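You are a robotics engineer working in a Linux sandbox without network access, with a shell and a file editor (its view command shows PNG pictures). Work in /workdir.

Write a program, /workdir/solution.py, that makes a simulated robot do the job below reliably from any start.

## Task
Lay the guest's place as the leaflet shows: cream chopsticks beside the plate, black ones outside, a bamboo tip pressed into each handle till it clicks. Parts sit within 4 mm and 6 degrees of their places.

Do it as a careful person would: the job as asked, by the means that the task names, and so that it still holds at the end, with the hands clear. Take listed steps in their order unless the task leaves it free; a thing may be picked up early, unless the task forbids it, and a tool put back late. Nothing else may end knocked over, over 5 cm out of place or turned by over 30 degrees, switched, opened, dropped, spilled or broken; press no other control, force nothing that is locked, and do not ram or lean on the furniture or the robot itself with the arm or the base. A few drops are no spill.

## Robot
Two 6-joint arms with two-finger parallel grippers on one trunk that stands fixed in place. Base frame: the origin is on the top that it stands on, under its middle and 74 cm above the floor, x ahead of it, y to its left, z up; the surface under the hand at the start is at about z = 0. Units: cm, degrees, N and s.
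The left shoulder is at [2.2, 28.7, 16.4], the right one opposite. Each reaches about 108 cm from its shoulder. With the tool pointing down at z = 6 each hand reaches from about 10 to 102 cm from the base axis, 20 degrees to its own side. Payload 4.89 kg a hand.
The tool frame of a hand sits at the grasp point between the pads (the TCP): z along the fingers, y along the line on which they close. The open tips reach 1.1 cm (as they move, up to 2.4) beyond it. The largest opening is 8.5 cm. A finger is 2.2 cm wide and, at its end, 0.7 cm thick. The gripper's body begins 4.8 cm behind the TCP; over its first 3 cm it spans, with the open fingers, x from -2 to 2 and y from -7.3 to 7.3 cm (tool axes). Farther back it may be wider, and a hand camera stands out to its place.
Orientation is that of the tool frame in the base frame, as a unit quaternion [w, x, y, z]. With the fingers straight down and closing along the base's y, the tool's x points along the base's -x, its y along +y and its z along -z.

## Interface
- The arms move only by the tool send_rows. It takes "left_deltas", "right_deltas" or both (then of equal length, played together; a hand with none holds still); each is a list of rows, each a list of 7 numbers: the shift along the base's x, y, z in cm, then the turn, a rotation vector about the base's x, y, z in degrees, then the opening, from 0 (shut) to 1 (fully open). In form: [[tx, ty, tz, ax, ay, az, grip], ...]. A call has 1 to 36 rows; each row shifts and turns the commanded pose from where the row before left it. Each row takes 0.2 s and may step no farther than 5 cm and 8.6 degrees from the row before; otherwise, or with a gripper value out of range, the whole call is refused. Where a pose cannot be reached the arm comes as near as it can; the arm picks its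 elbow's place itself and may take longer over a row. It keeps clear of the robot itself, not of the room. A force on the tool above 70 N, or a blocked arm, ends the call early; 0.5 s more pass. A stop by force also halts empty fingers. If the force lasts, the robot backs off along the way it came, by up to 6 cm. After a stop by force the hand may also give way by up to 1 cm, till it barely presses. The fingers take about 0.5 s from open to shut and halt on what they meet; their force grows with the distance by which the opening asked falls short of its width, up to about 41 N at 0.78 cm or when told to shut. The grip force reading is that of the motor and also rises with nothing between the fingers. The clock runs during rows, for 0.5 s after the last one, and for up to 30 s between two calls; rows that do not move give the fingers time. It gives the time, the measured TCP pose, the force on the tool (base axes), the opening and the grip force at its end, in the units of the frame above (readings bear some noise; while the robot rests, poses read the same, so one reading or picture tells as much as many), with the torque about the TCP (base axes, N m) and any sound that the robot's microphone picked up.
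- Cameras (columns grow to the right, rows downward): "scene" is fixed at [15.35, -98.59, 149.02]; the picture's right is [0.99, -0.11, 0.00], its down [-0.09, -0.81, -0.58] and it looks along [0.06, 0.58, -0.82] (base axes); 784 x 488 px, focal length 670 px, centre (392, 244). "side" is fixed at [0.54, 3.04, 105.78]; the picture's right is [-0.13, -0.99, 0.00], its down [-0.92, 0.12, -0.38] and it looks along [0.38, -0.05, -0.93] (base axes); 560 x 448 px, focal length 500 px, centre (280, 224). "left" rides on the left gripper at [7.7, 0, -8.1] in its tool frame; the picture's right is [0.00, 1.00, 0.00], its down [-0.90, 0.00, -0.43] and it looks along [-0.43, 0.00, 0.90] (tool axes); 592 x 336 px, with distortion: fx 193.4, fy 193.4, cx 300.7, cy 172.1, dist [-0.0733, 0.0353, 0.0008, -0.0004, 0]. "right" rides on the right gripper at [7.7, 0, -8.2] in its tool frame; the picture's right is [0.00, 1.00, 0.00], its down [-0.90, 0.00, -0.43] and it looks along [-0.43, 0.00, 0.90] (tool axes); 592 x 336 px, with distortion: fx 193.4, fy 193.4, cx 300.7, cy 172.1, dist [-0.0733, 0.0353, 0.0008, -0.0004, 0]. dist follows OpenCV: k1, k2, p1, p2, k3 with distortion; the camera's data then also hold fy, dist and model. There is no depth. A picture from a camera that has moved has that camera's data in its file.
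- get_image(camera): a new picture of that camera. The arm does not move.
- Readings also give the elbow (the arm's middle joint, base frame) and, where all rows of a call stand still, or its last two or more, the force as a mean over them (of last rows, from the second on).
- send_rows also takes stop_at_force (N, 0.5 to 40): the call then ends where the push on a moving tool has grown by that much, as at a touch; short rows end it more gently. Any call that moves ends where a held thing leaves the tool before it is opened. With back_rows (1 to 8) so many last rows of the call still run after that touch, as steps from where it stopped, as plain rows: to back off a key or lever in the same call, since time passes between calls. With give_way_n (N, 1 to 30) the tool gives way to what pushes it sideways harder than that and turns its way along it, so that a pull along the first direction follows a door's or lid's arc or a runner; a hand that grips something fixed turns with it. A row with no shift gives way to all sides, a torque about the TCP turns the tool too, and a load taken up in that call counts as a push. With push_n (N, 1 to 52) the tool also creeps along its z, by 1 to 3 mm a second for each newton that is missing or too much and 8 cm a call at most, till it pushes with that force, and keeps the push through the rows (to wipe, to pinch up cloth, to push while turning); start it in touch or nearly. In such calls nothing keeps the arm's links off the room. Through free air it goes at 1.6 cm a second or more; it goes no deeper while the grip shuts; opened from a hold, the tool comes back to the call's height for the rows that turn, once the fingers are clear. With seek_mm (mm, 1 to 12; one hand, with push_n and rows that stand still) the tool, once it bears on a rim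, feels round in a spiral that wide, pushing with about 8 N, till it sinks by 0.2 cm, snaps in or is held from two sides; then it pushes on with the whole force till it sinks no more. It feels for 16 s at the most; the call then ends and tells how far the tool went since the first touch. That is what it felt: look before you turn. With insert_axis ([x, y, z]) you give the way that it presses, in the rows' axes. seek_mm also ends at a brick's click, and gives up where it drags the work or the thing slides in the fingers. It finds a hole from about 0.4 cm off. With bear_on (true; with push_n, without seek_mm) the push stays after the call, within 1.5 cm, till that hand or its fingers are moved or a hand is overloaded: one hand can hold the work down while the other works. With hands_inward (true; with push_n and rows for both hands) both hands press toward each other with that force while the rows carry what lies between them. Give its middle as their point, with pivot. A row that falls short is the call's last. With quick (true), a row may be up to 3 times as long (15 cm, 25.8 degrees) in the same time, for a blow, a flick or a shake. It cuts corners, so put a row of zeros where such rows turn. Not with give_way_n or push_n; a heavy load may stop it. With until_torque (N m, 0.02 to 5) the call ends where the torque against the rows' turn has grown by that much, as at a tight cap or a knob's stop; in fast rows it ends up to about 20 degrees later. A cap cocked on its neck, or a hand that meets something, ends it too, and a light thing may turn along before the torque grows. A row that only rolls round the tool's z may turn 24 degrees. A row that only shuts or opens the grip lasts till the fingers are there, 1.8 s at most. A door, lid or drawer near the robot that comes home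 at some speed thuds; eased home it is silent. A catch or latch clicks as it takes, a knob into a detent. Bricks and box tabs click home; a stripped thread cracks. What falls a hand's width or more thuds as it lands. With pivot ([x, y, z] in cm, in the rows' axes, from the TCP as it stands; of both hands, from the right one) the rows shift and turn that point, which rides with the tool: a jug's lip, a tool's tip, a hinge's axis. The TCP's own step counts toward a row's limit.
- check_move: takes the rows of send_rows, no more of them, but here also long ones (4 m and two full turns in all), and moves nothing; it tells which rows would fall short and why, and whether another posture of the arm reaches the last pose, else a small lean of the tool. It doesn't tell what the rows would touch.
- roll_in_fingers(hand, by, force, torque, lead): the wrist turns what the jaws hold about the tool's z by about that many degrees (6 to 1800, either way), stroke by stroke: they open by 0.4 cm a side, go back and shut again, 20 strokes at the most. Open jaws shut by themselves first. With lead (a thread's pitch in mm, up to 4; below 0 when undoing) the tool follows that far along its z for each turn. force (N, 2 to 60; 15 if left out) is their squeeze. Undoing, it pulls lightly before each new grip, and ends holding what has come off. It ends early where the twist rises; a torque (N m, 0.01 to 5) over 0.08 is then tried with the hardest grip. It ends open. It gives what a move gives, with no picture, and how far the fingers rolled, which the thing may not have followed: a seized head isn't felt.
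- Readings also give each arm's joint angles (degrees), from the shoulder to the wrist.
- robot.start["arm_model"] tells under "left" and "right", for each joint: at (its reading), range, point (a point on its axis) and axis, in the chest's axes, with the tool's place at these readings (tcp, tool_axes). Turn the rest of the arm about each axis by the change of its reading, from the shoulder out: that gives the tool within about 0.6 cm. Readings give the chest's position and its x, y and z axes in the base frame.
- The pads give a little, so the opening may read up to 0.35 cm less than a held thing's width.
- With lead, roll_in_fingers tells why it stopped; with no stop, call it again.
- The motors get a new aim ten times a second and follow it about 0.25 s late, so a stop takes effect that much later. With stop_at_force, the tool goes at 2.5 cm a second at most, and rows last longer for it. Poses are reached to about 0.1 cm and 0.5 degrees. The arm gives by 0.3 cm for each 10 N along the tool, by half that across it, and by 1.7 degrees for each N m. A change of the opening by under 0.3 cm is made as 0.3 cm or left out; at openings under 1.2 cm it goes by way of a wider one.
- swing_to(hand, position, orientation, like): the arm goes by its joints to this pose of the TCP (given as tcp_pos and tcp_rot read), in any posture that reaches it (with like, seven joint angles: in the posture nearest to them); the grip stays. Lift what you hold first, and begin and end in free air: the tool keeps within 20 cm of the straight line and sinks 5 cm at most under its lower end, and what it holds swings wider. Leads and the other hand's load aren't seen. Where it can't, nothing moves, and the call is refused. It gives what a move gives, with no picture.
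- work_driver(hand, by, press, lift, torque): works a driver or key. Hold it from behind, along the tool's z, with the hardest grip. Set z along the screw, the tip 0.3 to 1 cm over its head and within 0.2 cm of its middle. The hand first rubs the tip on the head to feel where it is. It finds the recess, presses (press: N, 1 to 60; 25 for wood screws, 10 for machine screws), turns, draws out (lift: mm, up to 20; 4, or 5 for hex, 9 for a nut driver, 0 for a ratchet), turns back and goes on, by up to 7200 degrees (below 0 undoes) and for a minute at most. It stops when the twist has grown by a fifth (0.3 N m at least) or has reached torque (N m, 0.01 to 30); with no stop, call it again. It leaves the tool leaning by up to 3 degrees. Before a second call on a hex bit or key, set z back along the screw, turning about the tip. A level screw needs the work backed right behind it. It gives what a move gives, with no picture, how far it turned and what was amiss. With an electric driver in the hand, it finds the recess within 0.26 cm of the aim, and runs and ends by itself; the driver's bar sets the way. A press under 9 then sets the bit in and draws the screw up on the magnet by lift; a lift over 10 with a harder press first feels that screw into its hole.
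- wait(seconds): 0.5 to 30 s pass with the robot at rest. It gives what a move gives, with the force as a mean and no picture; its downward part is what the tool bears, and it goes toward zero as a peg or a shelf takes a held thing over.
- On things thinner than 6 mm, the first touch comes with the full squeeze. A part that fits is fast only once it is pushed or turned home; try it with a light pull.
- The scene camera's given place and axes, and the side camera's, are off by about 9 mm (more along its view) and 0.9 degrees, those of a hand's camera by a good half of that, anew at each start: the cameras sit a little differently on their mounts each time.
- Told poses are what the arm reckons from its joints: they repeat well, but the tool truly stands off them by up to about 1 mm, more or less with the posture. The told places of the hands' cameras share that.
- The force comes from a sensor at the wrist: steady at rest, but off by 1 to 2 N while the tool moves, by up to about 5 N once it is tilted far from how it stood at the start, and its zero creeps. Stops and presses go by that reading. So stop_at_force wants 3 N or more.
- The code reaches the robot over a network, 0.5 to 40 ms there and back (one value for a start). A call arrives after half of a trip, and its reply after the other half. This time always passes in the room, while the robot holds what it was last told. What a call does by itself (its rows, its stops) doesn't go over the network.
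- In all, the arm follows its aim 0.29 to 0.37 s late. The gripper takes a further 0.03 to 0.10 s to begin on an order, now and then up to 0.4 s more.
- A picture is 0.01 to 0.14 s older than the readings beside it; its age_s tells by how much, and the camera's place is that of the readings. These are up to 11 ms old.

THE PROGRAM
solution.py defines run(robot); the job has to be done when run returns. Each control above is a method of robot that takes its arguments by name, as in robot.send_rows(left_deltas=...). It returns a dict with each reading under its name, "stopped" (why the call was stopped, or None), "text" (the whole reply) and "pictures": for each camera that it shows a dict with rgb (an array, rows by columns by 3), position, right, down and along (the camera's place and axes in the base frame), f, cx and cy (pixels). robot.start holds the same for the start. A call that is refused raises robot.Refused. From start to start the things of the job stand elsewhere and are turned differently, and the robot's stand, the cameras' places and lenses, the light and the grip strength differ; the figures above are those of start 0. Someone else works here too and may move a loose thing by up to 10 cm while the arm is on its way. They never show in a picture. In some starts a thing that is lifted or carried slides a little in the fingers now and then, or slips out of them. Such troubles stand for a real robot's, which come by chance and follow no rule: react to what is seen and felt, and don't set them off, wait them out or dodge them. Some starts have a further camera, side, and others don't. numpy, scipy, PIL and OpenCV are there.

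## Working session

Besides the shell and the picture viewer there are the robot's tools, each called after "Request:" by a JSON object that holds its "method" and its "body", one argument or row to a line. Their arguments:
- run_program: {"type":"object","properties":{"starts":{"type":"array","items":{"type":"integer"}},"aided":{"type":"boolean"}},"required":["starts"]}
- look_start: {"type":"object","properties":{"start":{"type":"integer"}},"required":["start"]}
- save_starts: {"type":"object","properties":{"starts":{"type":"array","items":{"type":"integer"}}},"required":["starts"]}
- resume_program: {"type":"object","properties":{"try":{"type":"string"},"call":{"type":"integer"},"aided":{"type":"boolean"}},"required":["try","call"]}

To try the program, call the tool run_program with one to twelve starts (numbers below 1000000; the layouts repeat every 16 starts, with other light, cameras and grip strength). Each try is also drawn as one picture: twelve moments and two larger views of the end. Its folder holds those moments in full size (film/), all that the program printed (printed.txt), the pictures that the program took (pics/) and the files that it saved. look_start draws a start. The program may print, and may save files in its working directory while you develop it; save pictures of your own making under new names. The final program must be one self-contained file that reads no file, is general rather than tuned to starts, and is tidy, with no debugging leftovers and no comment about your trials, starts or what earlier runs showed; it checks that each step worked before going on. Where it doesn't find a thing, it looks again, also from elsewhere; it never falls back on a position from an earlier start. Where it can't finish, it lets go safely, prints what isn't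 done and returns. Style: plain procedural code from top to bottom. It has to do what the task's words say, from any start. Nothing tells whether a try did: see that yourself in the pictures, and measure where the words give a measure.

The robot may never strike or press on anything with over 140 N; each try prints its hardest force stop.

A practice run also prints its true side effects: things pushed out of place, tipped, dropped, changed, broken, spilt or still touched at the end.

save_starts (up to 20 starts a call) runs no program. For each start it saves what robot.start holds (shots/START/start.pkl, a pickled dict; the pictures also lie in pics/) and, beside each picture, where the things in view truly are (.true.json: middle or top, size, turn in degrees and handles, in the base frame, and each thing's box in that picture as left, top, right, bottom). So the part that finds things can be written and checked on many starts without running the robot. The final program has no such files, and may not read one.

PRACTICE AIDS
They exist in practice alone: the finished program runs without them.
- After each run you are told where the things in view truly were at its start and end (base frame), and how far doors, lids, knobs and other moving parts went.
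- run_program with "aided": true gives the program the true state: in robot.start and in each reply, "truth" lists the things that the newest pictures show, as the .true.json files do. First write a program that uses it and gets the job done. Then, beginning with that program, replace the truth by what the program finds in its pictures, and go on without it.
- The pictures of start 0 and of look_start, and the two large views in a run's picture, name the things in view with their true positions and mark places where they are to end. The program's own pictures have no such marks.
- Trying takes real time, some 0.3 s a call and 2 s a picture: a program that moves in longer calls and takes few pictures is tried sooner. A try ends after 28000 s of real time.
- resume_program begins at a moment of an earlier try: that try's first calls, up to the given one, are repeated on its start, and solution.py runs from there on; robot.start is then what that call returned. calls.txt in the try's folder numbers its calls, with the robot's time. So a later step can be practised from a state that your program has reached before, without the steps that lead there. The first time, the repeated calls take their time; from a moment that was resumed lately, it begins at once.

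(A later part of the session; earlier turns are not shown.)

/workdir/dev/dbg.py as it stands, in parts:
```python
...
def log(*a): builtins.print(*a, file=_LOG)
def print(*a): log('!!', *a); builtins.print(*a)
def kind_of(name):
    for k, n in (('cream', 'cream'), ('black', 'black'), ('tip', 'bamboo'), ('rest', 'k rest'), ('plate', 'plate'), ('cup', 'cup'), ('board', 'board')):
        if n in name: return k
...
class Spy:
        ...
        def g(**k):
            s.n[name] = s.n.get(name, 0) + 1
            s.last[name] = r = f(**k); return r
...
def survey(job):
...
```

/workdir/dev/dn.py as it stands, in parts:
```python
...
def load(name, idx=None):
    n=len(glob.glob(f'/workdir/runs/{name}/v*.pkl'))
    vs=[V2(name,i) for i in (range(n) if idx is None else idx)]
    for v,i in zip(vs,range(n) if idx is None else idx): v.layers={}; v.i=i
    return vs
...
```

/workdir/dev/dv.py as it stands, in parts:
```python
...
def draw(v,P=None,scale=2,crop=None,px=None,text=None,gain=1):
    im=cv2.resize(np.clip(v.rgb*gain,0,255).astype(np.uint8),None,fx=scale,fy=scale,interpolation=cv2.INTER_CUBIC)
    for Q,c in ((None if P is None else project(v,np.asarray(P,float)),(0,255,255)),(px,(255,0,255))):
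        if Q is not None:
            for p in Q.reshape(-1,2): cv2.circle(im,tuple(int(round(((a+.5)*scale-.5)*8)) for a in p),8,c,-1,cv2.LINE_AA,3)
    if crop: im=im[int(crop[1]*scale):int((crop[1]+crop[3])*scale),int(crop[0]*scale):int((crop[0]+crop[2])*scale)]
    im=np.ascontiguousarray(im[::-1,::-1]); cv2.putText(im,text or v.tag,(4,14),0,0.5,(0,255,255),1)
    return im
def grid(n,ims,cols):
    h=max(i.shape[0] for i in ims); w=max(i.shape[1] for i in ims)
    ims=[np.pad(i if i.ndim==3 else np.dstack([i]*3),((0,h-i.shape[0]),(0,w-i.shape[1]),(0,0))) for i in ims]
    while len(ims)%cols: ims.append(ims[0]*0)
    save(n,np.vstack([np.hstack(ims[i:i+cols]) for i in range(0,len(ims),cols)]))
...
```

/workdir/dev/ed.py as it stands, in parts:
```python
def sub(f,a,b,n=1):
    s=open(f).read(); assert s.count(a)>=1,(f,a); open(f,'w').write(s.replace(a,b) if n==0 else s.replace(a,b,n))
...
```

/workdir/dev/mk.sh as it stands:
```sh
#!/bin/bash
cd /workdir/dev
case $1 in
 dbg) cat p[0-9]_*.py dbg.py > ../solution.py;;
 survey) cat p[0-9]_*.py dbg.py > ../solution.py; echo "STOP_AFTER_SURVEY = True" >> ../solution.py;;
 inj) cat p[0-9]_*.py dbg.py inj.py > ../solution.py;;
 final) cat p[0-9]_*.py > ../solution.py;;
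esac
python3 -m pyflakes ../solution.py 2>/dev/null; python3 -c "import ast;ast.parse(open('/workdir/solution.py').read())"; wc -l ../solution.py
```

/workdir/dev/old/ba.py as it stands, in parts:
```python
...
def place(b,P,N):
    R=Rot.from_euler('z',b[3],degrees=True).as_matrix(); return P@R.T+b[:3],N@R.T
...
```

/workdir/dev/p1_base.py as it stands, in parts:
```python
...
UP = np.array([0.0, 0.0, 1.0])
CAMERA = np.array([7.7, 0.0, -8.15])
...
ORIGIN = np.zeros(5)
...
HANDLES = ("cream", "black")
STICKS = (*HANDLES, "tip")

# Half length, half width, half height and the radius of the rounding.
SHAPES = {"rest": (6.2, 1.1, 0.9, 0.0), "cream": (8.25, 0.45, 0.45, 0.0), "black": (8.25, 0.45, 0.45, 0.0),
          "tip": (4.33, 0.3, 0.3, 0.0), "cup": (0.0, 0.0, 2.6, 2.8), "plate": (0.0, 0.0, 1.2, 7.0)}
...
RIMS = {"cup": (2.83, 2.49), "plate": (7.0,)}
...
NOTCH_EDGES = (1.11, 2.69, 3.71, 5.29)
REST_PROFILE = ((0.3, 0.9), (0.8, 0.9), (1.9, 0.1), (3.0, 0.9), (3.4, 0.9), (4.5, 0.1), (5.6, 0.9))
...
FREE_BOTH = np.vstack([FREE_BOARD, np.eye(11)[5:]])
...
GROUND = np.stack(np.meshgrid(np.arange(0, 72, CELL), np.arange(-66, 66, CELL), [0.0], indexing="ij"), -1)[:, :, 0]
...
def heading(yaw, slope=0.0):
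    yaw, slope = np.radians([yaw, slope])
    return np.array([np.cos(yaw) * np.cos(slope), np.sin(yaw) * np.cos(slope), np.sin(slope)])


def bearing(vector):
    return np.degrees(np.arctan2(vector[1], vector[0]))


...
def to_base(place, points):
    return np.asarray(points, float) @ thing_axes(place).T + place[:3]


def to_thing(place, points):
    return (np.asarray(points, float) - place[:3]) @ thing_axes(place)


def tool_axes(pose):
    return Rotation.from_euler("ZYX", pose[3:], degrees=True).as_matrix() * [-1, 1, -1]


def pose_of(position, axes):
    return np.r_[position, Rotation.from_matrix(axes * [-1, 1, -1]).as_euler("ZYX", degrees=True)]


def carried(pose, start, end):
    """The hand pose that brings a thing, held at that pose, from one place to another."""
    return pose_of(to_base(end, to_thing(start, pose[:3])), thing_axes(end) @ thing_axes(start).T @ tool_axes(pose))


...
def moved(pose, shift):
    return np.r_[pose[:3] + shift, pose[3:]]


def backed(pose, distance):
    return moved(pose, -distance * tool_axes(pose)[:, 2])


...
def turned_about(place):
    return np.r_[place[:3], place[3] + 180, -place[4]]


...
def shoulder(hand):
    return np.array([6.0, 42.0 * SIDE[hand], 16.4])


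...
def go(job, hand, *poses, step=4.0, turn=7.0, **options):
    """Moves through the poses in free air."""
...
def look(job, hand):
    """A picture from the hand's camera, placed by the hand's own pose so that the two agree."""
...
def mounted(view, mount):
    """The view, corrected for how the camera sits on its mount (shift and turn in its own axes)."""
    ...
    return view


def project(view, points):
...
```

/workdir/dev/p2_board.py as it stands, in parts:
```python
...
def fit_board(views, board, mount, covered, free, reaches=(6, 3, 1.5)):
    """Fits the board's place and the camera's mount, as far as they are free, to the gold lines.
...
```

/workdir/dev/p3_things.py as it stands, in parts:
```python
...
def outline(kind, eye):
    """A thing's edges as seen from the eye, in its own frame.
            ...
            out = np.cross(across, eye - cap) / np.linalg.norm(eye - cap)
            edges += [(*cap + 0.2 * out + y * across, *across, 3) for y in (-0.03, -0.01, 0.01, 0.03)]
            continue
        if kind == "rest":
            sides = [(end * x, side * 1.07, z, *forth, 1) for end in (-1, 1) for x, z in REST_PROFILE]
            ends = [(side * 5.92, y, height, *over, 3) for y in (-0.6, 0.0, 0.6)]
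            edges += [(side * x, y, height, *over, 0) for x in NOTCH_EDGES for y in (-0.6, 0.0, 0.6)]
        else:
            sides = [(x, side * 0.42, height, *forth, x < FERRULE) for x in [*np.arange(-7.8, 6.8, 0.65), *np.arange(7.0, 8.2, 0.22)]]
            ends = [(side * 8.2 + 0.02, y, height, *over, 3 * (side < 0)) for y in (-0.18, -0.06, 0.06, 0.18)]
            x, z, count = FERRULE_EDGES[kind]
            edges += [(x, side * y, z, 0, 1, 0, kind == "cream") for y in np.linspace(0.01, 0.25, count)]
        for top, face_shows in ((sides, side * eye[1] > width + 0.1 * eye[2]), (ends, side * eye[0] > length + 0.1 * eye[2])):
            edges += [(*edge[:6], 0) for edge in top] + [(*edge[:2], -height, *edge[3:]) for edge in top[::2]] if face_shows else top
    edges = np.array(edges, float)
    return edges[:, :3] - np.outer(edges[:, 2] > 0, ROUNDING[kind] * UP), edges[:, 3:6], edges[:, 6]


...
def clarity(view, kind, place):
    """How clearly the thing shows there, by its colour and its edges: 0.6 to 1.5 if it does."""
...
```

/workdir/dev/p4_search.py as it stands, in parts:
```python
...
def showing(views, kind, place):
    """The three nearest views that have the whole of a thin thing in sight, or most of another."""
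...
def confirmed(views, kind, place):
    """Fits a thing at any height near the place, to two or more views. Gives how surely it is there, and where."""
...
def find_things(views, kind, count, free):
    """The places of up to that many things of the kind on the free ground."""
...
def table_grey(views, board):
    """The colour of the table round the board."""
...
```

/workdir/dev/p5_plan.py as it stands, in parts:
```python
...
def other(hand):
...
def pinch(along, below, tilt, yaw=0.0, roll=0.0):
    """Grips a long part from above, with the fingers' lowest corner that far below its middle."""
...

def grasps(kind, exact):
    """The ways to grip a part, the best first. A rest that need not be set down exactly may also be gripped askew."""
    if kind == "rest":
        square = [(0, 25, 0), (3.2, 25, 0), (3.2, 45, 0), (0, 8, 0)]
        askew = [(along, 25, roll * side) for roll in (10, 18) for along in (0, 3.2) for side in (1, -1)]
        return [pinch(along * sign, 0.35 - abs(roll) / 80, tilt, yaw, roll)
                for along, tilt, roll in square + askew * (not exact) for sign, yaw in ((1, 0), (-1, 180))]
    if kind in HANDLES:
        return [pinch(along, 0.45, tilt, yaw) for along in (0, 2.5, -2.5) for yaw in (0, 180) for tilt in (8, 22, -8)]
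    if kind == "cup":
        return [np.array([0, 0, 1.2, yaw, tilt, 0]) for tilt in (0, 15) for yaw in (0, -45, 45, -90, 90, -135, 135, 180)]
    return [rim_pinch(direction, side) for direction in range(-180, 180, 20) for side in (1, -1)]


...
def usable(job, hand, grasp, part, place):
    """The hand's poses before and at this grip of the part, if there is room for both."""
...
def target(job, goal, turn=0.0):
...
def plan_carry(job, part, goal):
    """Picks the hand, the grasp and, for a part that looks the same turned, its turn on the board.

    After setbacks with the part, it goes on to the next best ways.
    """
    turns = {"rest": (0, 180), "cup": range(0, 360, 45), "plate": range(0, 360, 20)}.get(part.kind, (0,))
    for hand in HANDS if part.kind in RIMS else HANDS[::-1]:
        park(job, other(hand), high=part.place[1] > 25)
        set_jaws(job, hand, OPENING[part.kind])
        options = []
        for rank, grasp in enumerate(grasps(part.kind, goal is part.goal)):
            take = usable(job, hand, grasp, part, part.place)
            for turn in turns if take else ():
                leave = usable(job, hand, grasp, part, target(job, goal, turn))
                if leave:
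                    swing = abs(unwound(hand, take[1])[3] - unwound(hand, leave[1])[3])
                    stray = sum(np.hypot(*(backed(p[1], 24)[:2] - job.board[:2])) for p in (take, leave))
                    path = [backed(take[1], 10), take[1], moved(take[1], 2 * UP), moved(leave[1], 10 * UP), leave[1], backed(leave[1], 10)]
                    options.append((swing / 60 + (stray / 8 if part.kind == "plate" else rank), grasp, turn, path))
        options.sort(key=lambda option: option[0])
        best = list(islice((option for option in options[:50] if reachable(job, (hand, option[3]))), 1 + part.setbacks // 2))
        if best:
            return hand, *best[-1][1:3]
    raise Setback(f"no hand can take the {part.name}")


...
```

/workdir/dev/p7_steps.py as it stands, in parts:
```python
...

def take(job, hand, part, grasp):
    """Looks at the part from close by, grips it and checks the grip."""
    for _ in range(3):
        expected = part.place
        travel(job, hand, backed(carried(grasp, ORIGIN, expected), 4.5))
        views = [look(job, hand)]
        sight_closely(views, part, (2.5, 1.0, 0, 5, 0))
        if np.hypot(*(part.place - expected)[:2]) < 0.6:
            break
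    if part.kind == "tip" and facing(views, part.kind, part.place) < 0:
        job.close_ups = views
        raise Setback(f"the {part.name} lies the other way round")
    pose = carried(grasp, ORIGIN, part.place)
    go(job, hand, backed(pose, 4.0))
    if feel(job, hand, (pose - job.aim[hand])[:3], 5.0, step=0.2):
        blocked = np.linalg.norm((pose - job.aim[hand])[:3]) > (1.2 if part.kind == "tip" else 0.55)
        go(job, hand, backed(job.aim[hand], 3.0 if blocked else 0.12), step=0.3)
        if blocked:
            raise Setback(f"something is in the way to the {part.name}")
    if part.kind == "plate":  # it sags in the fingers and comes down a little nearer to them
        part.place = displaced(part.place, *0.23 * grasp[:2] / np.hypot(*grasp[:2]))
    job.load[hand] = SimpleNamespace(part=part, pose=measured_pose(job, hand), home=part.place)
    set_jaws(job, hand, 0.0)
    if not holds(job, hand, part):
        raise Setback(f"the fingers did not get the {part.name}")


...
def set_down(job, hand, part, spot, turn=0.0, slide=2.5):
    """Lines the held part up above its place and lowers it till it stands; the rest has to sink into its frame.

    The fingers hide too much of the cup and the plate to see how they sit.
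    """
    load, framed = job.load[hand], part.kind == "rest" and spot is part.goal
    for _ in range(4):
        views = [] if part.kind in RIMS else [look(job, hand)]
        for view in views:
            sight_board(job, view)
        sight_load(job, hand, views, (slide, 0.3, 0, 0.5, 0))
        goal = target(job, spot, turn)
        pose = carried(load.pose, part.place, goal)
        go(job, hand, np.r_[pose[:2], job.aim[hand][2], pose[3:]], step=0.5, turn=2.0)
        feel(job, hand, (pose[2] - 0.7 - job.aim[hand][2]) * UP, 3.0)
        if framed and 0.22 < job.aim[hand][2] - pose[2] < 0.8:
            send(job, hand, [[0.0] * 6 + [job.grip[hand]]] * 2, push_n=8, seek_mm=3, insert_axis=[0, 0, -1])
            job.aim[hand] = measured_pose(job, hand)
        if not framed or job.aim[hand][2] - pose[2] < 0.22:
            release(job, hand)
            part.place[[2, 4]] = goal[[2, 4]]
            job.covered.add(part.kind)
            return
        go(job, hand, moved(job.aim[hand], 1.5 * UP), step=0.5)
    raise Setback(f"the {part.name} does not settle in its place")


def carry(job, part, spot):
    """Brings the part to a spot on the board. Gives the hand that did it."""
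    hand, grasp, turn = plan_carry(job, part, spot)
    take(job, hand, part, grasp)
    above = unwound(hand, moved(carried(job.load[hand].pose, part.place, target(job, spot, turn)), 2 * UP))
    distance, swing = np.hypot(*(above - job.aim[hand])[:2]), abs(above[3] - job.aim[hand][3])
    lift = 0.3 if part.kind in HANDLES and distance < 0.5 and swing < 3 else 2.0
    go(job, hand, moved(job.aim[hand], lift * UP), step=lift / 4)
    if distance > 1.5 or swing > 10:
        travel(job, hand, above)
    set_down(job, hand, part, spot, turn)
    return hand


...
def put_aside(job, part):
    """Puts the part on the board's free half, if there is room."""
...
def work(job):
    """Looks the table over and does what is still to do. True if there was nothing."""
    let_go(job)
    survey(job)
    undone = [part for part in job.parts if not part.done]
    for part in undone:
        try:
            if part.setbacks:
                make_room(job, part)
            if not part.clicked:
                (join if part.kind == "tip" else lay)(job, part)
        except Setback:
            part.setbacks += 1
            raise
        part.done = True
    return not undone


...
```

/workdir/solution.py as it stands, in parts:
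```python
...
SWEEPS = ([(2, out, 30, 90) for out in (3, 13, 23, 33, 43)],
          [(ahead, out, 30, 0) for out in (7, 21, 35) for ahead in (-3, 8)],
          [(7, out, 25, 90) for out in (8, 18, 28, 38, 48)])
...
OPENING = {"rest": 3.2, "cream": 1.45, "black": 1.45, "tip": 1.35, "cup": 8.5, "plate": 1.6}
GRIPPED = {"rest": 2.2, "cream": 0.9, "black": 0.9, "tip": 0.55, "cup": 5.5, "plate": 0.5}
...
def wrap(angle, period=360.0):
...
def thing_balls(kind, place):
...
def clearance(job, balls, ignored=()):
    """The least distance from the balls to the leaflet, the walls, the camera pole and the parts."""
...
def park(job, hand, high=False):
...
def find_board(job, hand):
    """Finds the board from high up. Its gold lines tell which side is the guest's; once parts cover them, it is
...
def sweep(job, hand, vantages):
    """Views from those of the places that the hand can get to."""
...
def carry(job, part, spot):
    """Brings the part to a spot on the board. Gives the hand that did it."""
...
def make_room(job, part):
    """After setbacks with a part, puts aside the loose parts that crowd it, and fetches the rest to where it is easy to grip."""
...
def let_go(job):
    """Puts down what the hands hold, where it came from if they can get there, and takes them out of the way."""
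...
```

View /workdir/view/v46b.png

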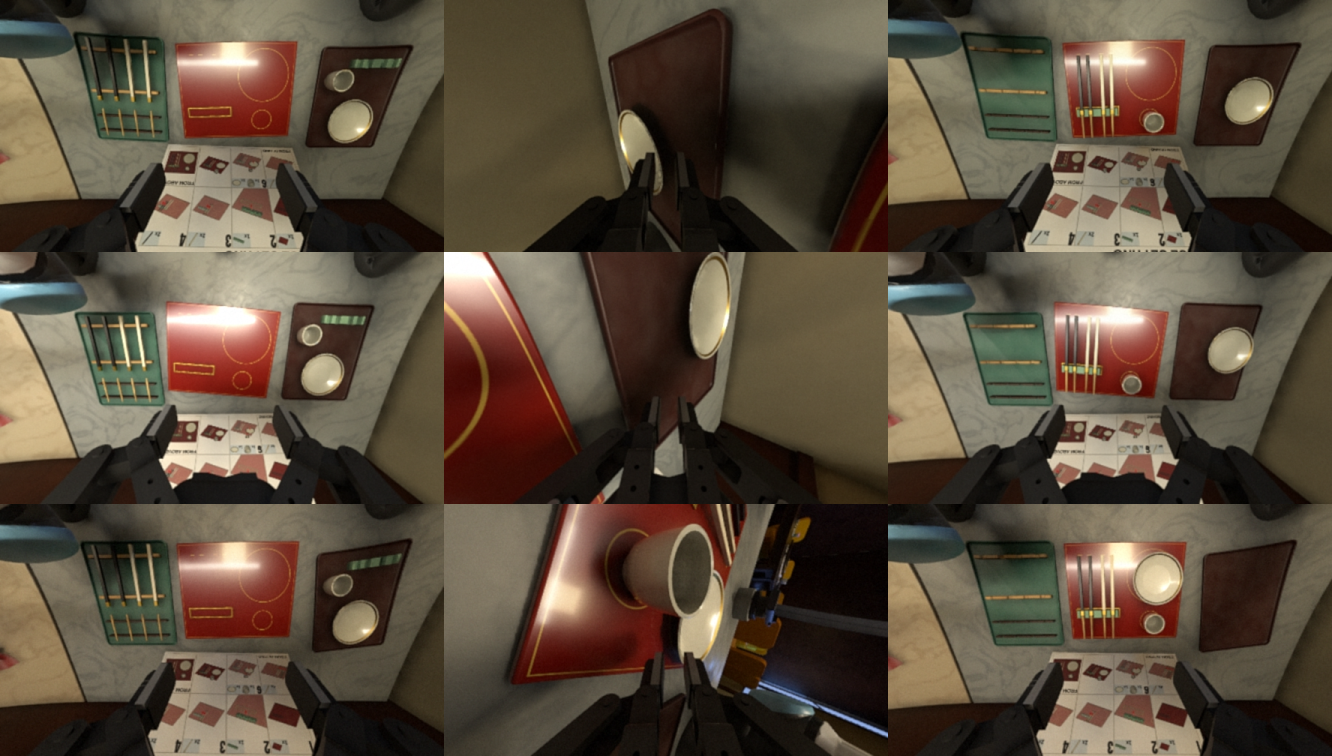

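```bash
cd /workdir/dev; mkdir -p bak/046 && cp p[0-9]_*.py bak/046/; ls; cat ed.py; cat sim.py | head -80; cat ../runs/046_start28012/pics/267_left.json | head -c 700; grep -n '"rest"' p[0-9]_*.py | cut -c1-170
```

```text
E_h.pkl
aid.py
bak
cal.py
cases_h.pkl
dbg.py
dn.py
ds.py
dv.py
e1.py
e2.py
e40.py
e45.py
e49.py
ed.py
inj.py
kin.py
layouts.pkl
meas.py
mk.sh
old
p1_base.py
p2_board.py
p3_old.txt
p3_things.py
p4_search.py
p5_plan.py
p6_survey.py
p7_steps.py
probe1.py
sim.py
sim2.py
st42.py
st46.py
sumlog.sh
t10.py
t11.py
t12.py
t13.py
t14.py
t15.py
t16.py
t17.py
t18.py
t19.py
t20.py
t21.py
t22.py
t23.py
t24.py
t25.py
t26.py
t27.py
t28.py
t29.py
t30.py
t31.py
t32.py
t33.py
t34.py
t41.py
t43.py
t44.py
t48.py
t51.py
t52.py
t53.py
t54.py
t55.py
t56.py
t57.py
t7.py
t8.py
t9.py
t9b.py
tf.py
ts.py
x1.py
x2.py
x3.py
x4.py
x47.py
x50.py
x60.py
x61.py
xbase.py
xk.sh
def sub(f,a,b,n=1):
    s=open(f).read(); assert s.count(a)>=1,(f,a); open(f,'w').write(s.replace(a,b) if n==0 else s.replace(a,b,n))
def between(f,start,end,new):
    s=open(f).read(); a=s.index(start); b=s.index(end,a) if end else len(s); open(f,'w').write(s[:a]+new+s[b:])
"""planner-only dry run over the layouts"""
from dv import *
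import dv, kin, traceback, multiprocessing as mp
G=vars(dv); L=pickle.load(open('layouts.pkl','rb'))
def arm(h,p): return kin.ik(h,p[:3],tool_axes(p))
def ok(job,h,p,others):
    r=arm(h,p)
    if r is None or kin.selfgap(r[1])[0]<0.3: return False
    return others is None or kin.gap(r[1],others[1])[0]>0.5
def reachable(job,*legs):
    at=dict(job.aim)
    for h,path in legs:
        o=arm(other(h),at[other(h)])
        for p in path:
            p=unwound(h,p)
            for k in (0.25,0.5,0.75,1):
                if not ok(job,h,at[h]+(p-at[h])*k,o): return False
            at[h]=p
    return True
def go(job,h,*poses,**o):
    if not reachable(job,(h,poses)): job.notes.append(f'go? {h} {sys._getframe(1).f_code.co_name} {poses[-1].round()}')
    job.aim[h]=unwound(h,poses[-1]); job.moves+=1
def feel(job,h,shift,force,step=0.1):
    if sys._getframe(1).f_code.co_name=='set_down': shift=shift+0.7*UP
    job.aim[h]=moved(job.aim[h],shift*(0.6 if sys._getframe(1).f_code.co_name in('enter','press_home') and force<30 else 1)); job.heard_click=True; return False
def set_jaws(job,h,w): job.grip[h]=w/JAWS
def reading(job,h,n):
    if n=='width': return GRIPPED[job.load[h].part.kind] if job.load[h] else job.grip[h]*JAWS
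    return np.zeros(3)
G.update(reachable=reachable,go=go,feel=feel,set_jaws=set_jaws,reading=reading,measured_pose=lambda job,h:job.aim[h].copy(),
  look=lambda job,h:SimpleNamespace(hand=h),sight=lambda v,k,p,s:p.copy(),sight_board=lambda *a:None,fit_board=lambda *a:None,clarity=lambda *a:1,facing=lambda *a:1)
def new_job(n,rng=None):
    T=L[n if n<16 else (1,7,14,2,6,10)[n%6]]; job=SimpleNamespace(reply={'text':''},parts=list_parts(),covered=set(),aim={'left':np.array([38.,14,35,0,0,0]),'right':np.array([38.,-30,35,0,0,0])},grip=dict.fromkeys(HANDS,1.0),load=dict.fromkeys(HANDS),mount=dict.fromkeys(HANDS),notes=[],moves=0,close_ups=[])
    job.board=[tplace(t) for t in T if kind_of(t['name'])=='board'][0]
    if n>=16:
        rng=np.random.default_rng(n); job.board[0]=rng.uniform(29.5,33); job.board[1]+=rng.uniform(-1,1); job.board[3]=(n*37)%360-180
    lf=[t for t in T if 'leaflet' in t['name']][0]; yaw=lf['yaw']+90
    foot=np.r_[(np.array(lf['centre'])-FOOT*heading(yaw))[:2],0,yaw,0]; foot[:3]+=heading(yaw+90)*(job.board[1]-foot[1])
    G['find_leaflet']=lambda v,b:foot; note_fixtures(job,None)
    for k in SHAPES:
        ps=sorted((tplace(t) for t in T if kind_of(t['name'])==k),key=lambda p:np.hypot(*(p-job.board)[:2]))
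        for part,p in zip([q for q in job.parts if q.kind==k],ps): part.place=np.r_[p[:4],0]
    return job
FOOT=9.4
def one(n):
    job=new_job(n); out=[]
    for name in ('plan_carry','plan_joining'):
        f=PL[name]
        def w(job,part,*a,f=f):
            GR=tip_grasps(part) if part.kind=='tip' else 0; R=r=f(job,part,*a); s=''
            if part.kind=='tip': s='' if r[0] is part.mate.goal else '*%.0f'%(r[0][3]+job.board[3]); r=r[1:]
            out.append(f'{part.kind[0]}{r[0][0].upper()}{[np.allclose(g,r[1]) for g in (GR if part.kind=='tip' else grasps(part.kind,False))].index(True)}'+(f'/{r[-1][4]:.0f}' if np.ndim(r[2]) else '')+s); return R
        G[name]=w
    try:
        for part in job.parts:
            (G['join'] if part.kind=='tip' else G['lay'])(job,part); part.done=True
        let_go(job); park(job,'right'); set_jaws(job,'left',JAWS)
        for part in job.parts:
            if part.kind!='tip': inspect(job,'left',part,1)
        for h in HANDS: park(job,h)
    except Setback as e: out.append(f'FAIL {part.name}: {e} '+' '.join(f.name for f in traceback.extract_tb(e.__traceback__)))
    return f'{n} h{wrap(job.board[3]+90):.0f}: '+' '.join(out)+' '+str(job.notes[:3])
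PL={k:G[k] for k in ('plan_carry','plan_joining')}
if __name__=='__main__':
    with mp.Pool(2) as p:
        for r in p.imap(one,[int(a) for a in sys.argv[1:]] or range(16)): print(r)
{"position": [34.22, 36.23, 29.92], "right": [-1.0, -0.0041, 0.0013], "down": [-0.0035, 0.9525, 0.3045], "along": [-0.0025, 0.3045, -0.9525], "f": 193.4, "cx": 300.7, "cy": 172.1, "fy": 193.4, "dist": [-0.0733, 0.0353, 0.0008, -0.0004, 0], "model": "radial", "age_s": 0.017}p1_base.py:50:SHAPES = {"rest": (6.2, 1.1, 0.9, 0.0), "cream": (8.25, 0.45, 0.45, 0.0), "black": (8.25, 0.45, 0.45, 0.0),
p1_base.py:53:STORED = {"rest": 1.4, "cream": 2.2, "black": 2.2, "tip": 2.0, "cup": 3.1, "plate": 1.7}
p1_base.py:54:OPENING = {"rest": 3.2, "cream": 1.45, "black": 1.45, "tip": 1.35, "cup": 8.5, "plate": 1.6}
p1_base.py:55:GRIPPED = {"rest": 2.2, "cream": 0.9, "black": 0.9, "tip": 0.55, "cup": 5.5, "plate": 0.5}
p1_base.py:57:SURE = {"rest": 0.7, "cream": 0.7, "black": 0.5, "tip": 0.85, "cup": 0.8, "plate": 0.7}
p1_base.py:60:ROUNDING = {"rest": 0.12, "cream": 0.13, "black": 0.13, "tip": 0.0, "cup": 0.07, "plate": 0.33}
p1_base.py:70:COLOURS = {"rest": (-0.19, -0.09, 0.15, -1.4, -0.6), "cream": (0.05, -0.08, 0.17, -0.5, 0.5),
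p2_board.py:56:    boxes = [((0, 0), BORDER_HALF, 0.0)] + ([] if "rest" in covered else [(REST_SPOT, FRAME_HALF, FRAME_TOP)])
p3_things.py:12:        if kind == "rest":  # its glaze flares white, where the board's flares pink
p3_things.py:40:        if kind == "rest":
p5_plan.py:129:    if kind == "rest":
p5_plan.py:166:    turns = {"rest": (0, 180), "cup": range(0, 360, 45), "plate": range(0, 360, 20)}.get(part.kind, (0,))
p6_survey.py:23:    turn = wrap(place[3] - goal[3], 180 if part.kind == "rest" else 360)
p6_survey.py:31:    tolerance += 0.12 * (part.kind == "rest")  # its frame holds it more exactly than it can be seen
p6_survey.py:96:    for kind in ("plate", "cup", "rest", *STICKS):
p6_survey.py:103:        taken += [outside("rest", target(job, job.parts[0].goal), GROUND)[0] > 1.0] if kind == "tip" else []
p7_steps.py:67:    load, framed = job.load[hand], part.kind == "rest" and spot is part.goal
p7_steps.py:123:    if part.kind == "rest" and np.hypot(*(part.place - job.board)[:2]) > 20:
p7_steps.py:238:    return [new_part("chopstick rest", "rest", (*REST_SPOT, 0.9, 0, 0)), *handles, *tips,
```

```bash
cd /workdir/dev; cat > e62.py <<'E'
from ed import *
f='p1_base.py'
sub(f,'''STICKS = (*HANDLES, "tip")
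''','''STICKS = (*HANDLES, "tip")
RESTS = ("rest", "toppled")  # on its base, and on its side with the notches to the left
''')
sub(f,'''SHAPES = {"rest": (6.2, 1.1, 0.9, 0.0), "cream": (8.25, 0.45, 0.45, 0.0), "black": (8.25, 0.45, 0.45, 0.0),
          "tip": (4.33, 0.3, 0.3, 0.0), "cup"''','''SHAPES = {"rest": (6.2, 1.1, 0.9, 0.0), "toppled": (6.2, 0.9, 1.1, 0.0), "cream": (8.25, 0.45, 0.45, 0.0),
          "black": (8.25, 0.45, 0.45, 0.0), "tip": (4.33, 0.3, 0.3, 0.0), "cup"''')
sub(f,'STORED = {"rest": 1.4, ','STORED = {"rest": 1.4, "toppled": 1.6, ')
sub(f,'OPENING = {"rest": 3.2, ','OPENING = {"rest": 3.2, "toppled": 2.8, ')
sub(f,'GRIPPED = {"rest": 2.2, ','GRIPPED = {"rest": 2.2, "toppled": 1.8, ')
sub(f,'SURE = {"rest": 0.7, ','SURE = {"rest": 0.7, "toppled": 0.6, ')
sub(f,'ROUNDING = {"rest": 0.12, ','ROUNDING = {"rest": 0.12, "toppled": 0.12, ')
sub(f,'''COLOURS = {"rest": (-0.19, -0.09, 0.15, -1.4, -0.6), ''','''COLOURS = {**dict.fromkeys(RESTS, (-0.19, -0.09, 0.15, -1.4, -0.6)), ''')
f='p3_things.py'
sub(f,'if kind == "rest":  # its glaze','if kind in RESTS:  # its glaze')
sub(f,'''        else:
            sides = [(x, side * 0.42''','''        elif kind == "toppled":
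            sides = [(end * x, y - 0.03 if side > 0 else -0.87, height, *forth, 1) for end in (-1, 1) for x, y in REST_PROFILE]
            ends = [(side * 5.92, y, height, *over, 3) for y in (-0.5, 0.0, 0.5)]
            edges += [(side * x, 0.5, height, *over, 0) for x in NOTCH_EDGES]
        else:
            sides = [(x, side * 0.42''')
f='p5_plan.py'
sub(f,'''def grasps(kind, exact):''','''def righted(grasp):
    """The grip on a toppled rest, rolled about its length so far that the rest falls on its base when it is let go."""
    roll = Rotation.from_euler("x", 48, degrees=True).as_matrix()
    return pose_of(roll @ grasp[:3], roll @ tool_axes(grasp))


def grasps(kind, exact):''')
sub(f,'''    if kind == "rest":
        square''','''    if kind in RESTS:
        square''')
sub(f,'''pinch(along * sign, 0.35 - abs(roll) / 80, tilt''','''pinch(along * sign, SHAPES[kind][1] - 0.75 - abs(roll) / 80, tilt''')
sub(f,'''turns = {"rest": (0, 180), "cup"''','''turns = {"rest": (0, 180), "toppled": (0, 180), "cup"''')
sub(f,'''leave = usable(job, hand, grasp, part, target(job, goal, turn))''','''leave = usable(job, hand, righted(grasp) if part.kind == "toppled" else grasp, part, target(job, goal, turn))''')
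sub(f,'''path = [backed(take[1], 10), take[1], moved(take[1], 2 * UP), moved(leave[1], 10 * UP), leave[1], backed(leave[1], 10)]''',
'''tight = moved(take[1], 0.7 * heading(bearing(shoulder(other(hand)) - take[1][:3])))
                    path = [backed(take[1], 10), tight, moved(tight, 2 * UP), moved(leave[1], 10 * UP), leave[1], backed(leave[1], 10)]''')
f='p7_steps.py'
sub(f,'''    The fingers hide too much of the cup and the plate to see how they sit.
''','''    The fingers hide too much of the cup and the plate to see how they sit, and a toppled rest needs no exact place.
''')
sub(f,'views = [] if part.kind in RIMS else [look(job, hand)]','views = [] if part.kind in (*RIMS, "toppled") else [look(job, hand)]')
sub(f,'''    take(job, hand, part, grasp)
    above =''','''    take(job, hand, part, grasp)
    if part.kind == "toppled":  # the hand is to arrive as if it had gripped it so
        job.load[hand].pose = carried(righted(grasp), ORIGIN, part.place)
    above =''')
sub(f,'abs(above[3] - job.aim[hand][3])','np.abs(above - job.aim[hand])[3:].max()')
sub(f,'''            if not part.clicked:
                (join''','''            if part.kind == "toppled":
                put_aside(job, part)
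                return False
            if not part.clicked:
                (join''')
E
python e62.py; ./mk.sh dbg; cat dv.py | head -30; grep -n "def find_things" -A16 p4_search.py | head -5
```

```text
1445 ../solution.py
import pickle, glob, sys, os, time
import numpy as np, cv2
from types import SimpleNamespace
_src=''.join(open(f).read() for f in sorted(glob.glob('/workdir/dev/p[0-9]_*.py')))
exec(compile(_src,'sol','exec'),globals())
np.set_printoptions(precision=2, suppress=True, linewidth=170)
def rdir(r): return glob.glob(f'/workdir/runs/{int(r):03d}_*')[0]
def V(r,i):
    d=pickle.load(open(f'{rdir(r)}/v{i:03d}.pkl','rb')); v=SimpleNamespace(**d); v.rgb=v.rgb.astype(np.float32); v.mounts=d['mount']; v.mount=d['mount'][v.hand]; v.tag=f'{r}/{i}'
    return mounted(v,v.mount)
def nviews(r): return len(glob.glob(rdir(r)+'/v*.pkl'))
def save(n,im): cv2.imwrite(f'/workdir/view/{n}.png',np.ascontiguousarray(np.clip(im,0,255).astype(np.uint8)[...,::-1]) if im.ndim==3 else np.clip(im,0,255).astype(np.uint8))
def draw(v,P=None,scale=2,crop=None,px=None,text=None,gain=1):
    im=cv2.resize(np.clip(v.rgb*gain,0,255).astype(np.uint8),None,fx=scale,fy=scale,interpolation=cv2.INTER_CUBIC)
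    for Q,c in ((None if P is None else project(v,np.asarray(P,float)),(0,255,255)),(px,(255,0,255))):
        if Q is not None:
            for p in Q.reshape(-1,2): cv2.circle(im,tuple(int(round(((a+.5)*scale-.5)*8)) for a in p),8,c,-1,cv2.LINE_AA,3)
    if crop: im=im[int(crop[1]*scale):int((crop[1]+crop[3])*scale),int(crop[0]*scale):int((crop[0]+crop[2])*scale)]
    im=np.ascontiguousarray(im[::-1,::-1]); cv2.putText(im,text or v.tag,(4,14),0,0.5,(0,255,255),1)
    return im
def grid(n,ims,cols):
    h=max(i.shape[0] for i in ims); w=max(i.shape[1] for i in ims)
    ims=[np.pad(i if i.ndim==3 else np.dstack([i]*3),((0,h-i.shape[0]),(0,w-i.shape[1]),(0,0))) for i in ims]
    while len(ims)%cols: ims.append(ims[0]*0)
    save(n,np.vstack([np.hstack(ims[i:i+cols]) for i in range(0,len(ims),cols)]))
def ortho(v,place,hx,hy,res,z=0):
    x,y=np.meshgrid(np.arange(-hx*res,hx*res+1)/res,np.arange(hy*res,-hy*res-1,-1)/res)
    P=to_base(np.asarray(place,float),np.stack([x,y,0*x+z],-1))
    px=project(v,P).astype(np.float32)
    return cv2.remap(v.rgb,px,None,cv2.INTER_CUBIC)
91:def find_things(views, kind, count, free):
92-    """The places of up to that many things of the kind on the free ground."""
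93-    rough, found = [], []
94-    for view in views:
95-        for place in islice(search(view, kind, free), count + 4):
```

```bash
cd /workdir/dev; cat > t63.py <<'E'
from dv import *
import json
R='/workdir/runs/046_start28012/pics/'
CA=np.array([[0,1,0],[-0.9,0,-0.43],[-0.43,0,0.9]]); CA=Rotation.from_matrix(CA).as_matrix()
def J(n,mount=np.zeros(6),grey=np.full(3,110.)):
    f=glob.glob(R+f'{n:03d}_*.json')[0]; j=json.load(open(f)); ax=Rotation.from_matrix([j['right'],j['down'],j['along']]).as_matrix()
    tool=ax.T@CA; at=np.array(j['position'])
    v=SimpleNamespace(hand='left',rgb=cv2.imread(f[:-5]+'.png')[...,::-1].astype(np.float32),grey=grey,layers={},tcp=at-tool@CAMERA,told_at=at,jaws=8.5,told_axes=ax,
       focal=np.array([j['f'],j['fy']]),centre=np.array([j['cx'],j['cy']]),dist=j['dist'],screen=np.array([[0,0,500,1.]]),tag=str(n))
    return mounted(v,mount)
if __name__=='__main__':
    cal=[J(n) for n in (15,18,22,25)]
    board,mount,c=fit_board(cal,np.array([32.2,3.3,1,-90,0]),np.zeros(6),(),FREE_BOTH,(12,8,5,3,1.5)); grey=table_grey(cal,board); print(board,mount,c,grey)
    for name,ns,p in (('side',(257,261,264,267,270),[18.4,35.5,1.6,-73,0]),('up',(173,176,180,183,186),[19.8,43.7,1.4,-91,0])):
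        vs=[J(n,mount,grey) for n in ns]; p=np.array(p); ims=[]
        for kind,q in (('rest',p),('toppled',p),('toppled',turned_about(p))):
            s,f=confirmed(vs,kind,q); print(name,kind,round(s,2),f,[round(clarity(v,kind,f),2) for v in showing(vs,kind,f)])
            for v in showing(vs,kind,f)[:2]:
                c=project(v,f[:3]); ims.append(draw(v,to_base(f,outline(kind,to_thing(f,v.at))[0]),4,(c[0]-25,c[1]-50,50,100),gain=1.8))
        grid('v63'+name,ims,6)
        free=np.ones(GROUND.shape[:2],bool); t=time.time()
        print([find_things(vs,k,1,free) for k in RESTS],time.time()-t)
E
python t63.py
```

```text
[ 32.18   3.35   1.   -90.5    0.  ] [-0.28 -0.79 -0.8   0.08 -0.28 -0.1 ] 846 [94.43 91.49 77.66]
side rest 0.0 [ 18.4  35.5   1.6 -73.    0. ] [np.float64(0.31)]
side toppled 0.0 [ 18.4  35.5   1.6 -73.    0. ] [np.float64(0.4)]
side toppled 0.0 [ 18.4  35.5   1.6 107.   -0. ] [np.float64(0.51)]
[[], []] 3.8079400062561035
up rest 1.02 [ 19.79  43.71   1.4  -90.9    0.  ] [np.float64(1.15), np.float64(0.96)]
up toppled 0.79 [ 19.51  43.7    1.18 -90.93   0.  ] [np.float64(0.91), np.float64(0.73)]
up toppled 0.89 [19.53 43.71  1.28 88.97  0.  ] [np.float64(1.01), np.float64(0.84)]
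[[array([19.79, 43.71,  1.4 , 88.99,  0.  ])], [array([19.54, 43.71,  1.29, 88.97,  0.  ])]] 4.384579420089722
```

View /workdir/view/v63side.png

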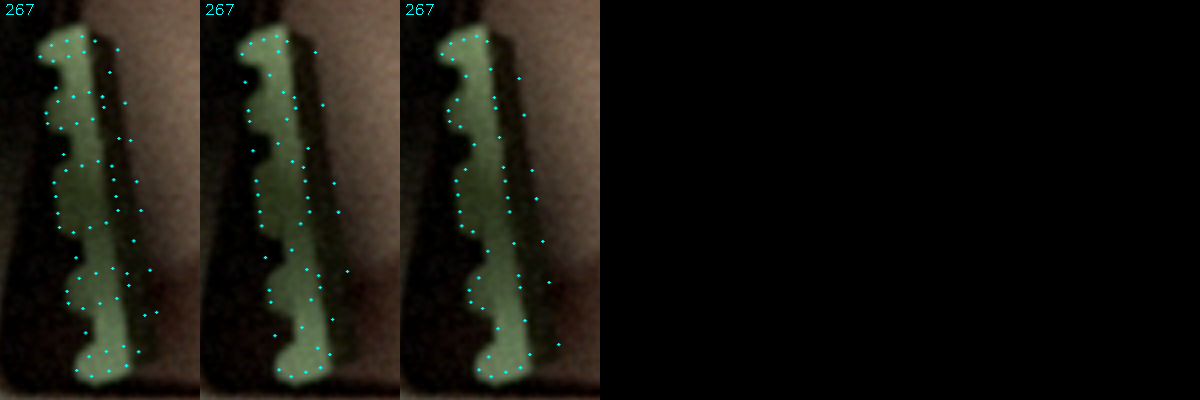

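```bash
cd /workdir/dev; cat > x62.py <<'E'

# ---- topple the rest and stand it up again (development only)
ROUNDS = 1
def _true_rest(job):
    for cam in ('left', 'right', 'scene'):
        for t in job.robot.get_image(camera=cam).get('truth') or []:
            if kind_of(t['name']) == 'rest': return t
def _roll(angle):
    R = Rotation.from_euler("x", angle, degrees=True).as_matrix()
    return lambda g: pose_of(R @ g[:3], R @ tool_axes(g))
def _adopt(job, part, kind, yaw):
    t = _true_rest(job)
    if t is None:
        park(job, 'right'); find_board(job, 'left'); t = _true_rest(job)
    part.kind, part.place = kind, np.array([*t['centre'], yaw + wrap(t['yaw'] - yaw, 180), 0.0])
    return t
def topple(job, part):
    global righted, sight_closely
    keep = righted, sight_closely, dict(GRIPPED), dict(OPENING)
    righted, sight_closely = _roll(68), lambda *a: None
    GRIPPED['toppled'], OPENING['toppled'], part.kind = 2.2, 3.2, 'toppled'
    try: carry(job, part, (-7, 3, 4.0, -90 - job.board[3], 0))
    finally:
        righted, sight_closely = keep[:2]; GRIPPED.update(keep[2]); OPENING.update(keep[3])
    return _adopt(job, part, 'toppled', part.place[3] + 180)
def shoot(job, part, sweeps):
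    let_go(job); n = _N[0]
    for hand, k in sweeps: sweep(job, hand, SWEEPS[k])
    t = _adopt(job, part, part.kind, part.place[3])
    log('CASE', part.kind, n, _N[0], *part.place, t['tilt'])
def work(job):
    global righted, sight_closely
    let_go(job); survey(job)
    rest = job.parts[0]; home = rest.place.copy()
    rng = np.random.default_rng(int(job.robot.start['pictures']['scene']['rgb'][::7, ::7].astype(int).sum()))
    rest.setbacks = 1; put_aside(job, rest)
    for where in rng.permutation(3):
        _adopt(job, rest, 'rest', rest.place[3])
        t = topple(job, rest); notes = [f"toppled {t['tilt']:.0f}"]
        if abs(t['tilt'] - 90) > 15: print(notes); continue
        keep = righted, sight_closely; righted, sight_closely = (lambda g: g), lambda *a: None
        for _ in range(25):
            p = [np.r_[home[0] + rng.uniform(-1, 3), home[1] + rng.uniform(-8, 2), 1.6], np.r_[rng.uniform(14, 30), job.board[1] + rng.uniform(18, 24), 1.3],
                 to_base(job.board, [rng.uniform(-11, 0), rng.uniform(-8, 8), 1.1])][where]
            yaw = 90 + rng.uniform(-25, 25) if where == 0 else rng.uniform(0, 180)
            if clearance(job, thing_balls('toppled', np.r_[p, yaw, 0]), [rest]) < 0.8: continue
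            try: carry(job, rest, (*to_thing(job.board, p), yaw - job.board[3], 0)); break
            except Setback as e:
                if 'no hand' not in str(e): notes.append(str(e)[:40]); break
        righted, sight_closely = keep
        shoot(job, rest, [('left', 0), ('left', 1), ('right', 0)] + [('left', 2)] * int(where < 2)); notes.append(np.round(rest.place[:4], 1).tolist())
        for n in range(3):
            try:
                rest.setbacks = 1 + n
                if n: make_room(job, rest)
                put_aside(job, rest); break
            except Setback as e: notes.append(str(e)[:40]); let_go(job); _adopt(job, rest, 'toppled', rest.place[3])
        t = _adopt(job, rest, 'rest', rest.place[3]); print(notes, 'then', t['centre'], t['tilt'])
        if t['tilt'] > 15: break
        rest.setbacks = 1
        shoot(job, rest, [('left', 0), ('right', 0)])
    raise Stop
def _verdict(job): pass
E
cat p[0-9]_*.py dbg.py x62.py > ../solution.py
```

```text
(no output)
```

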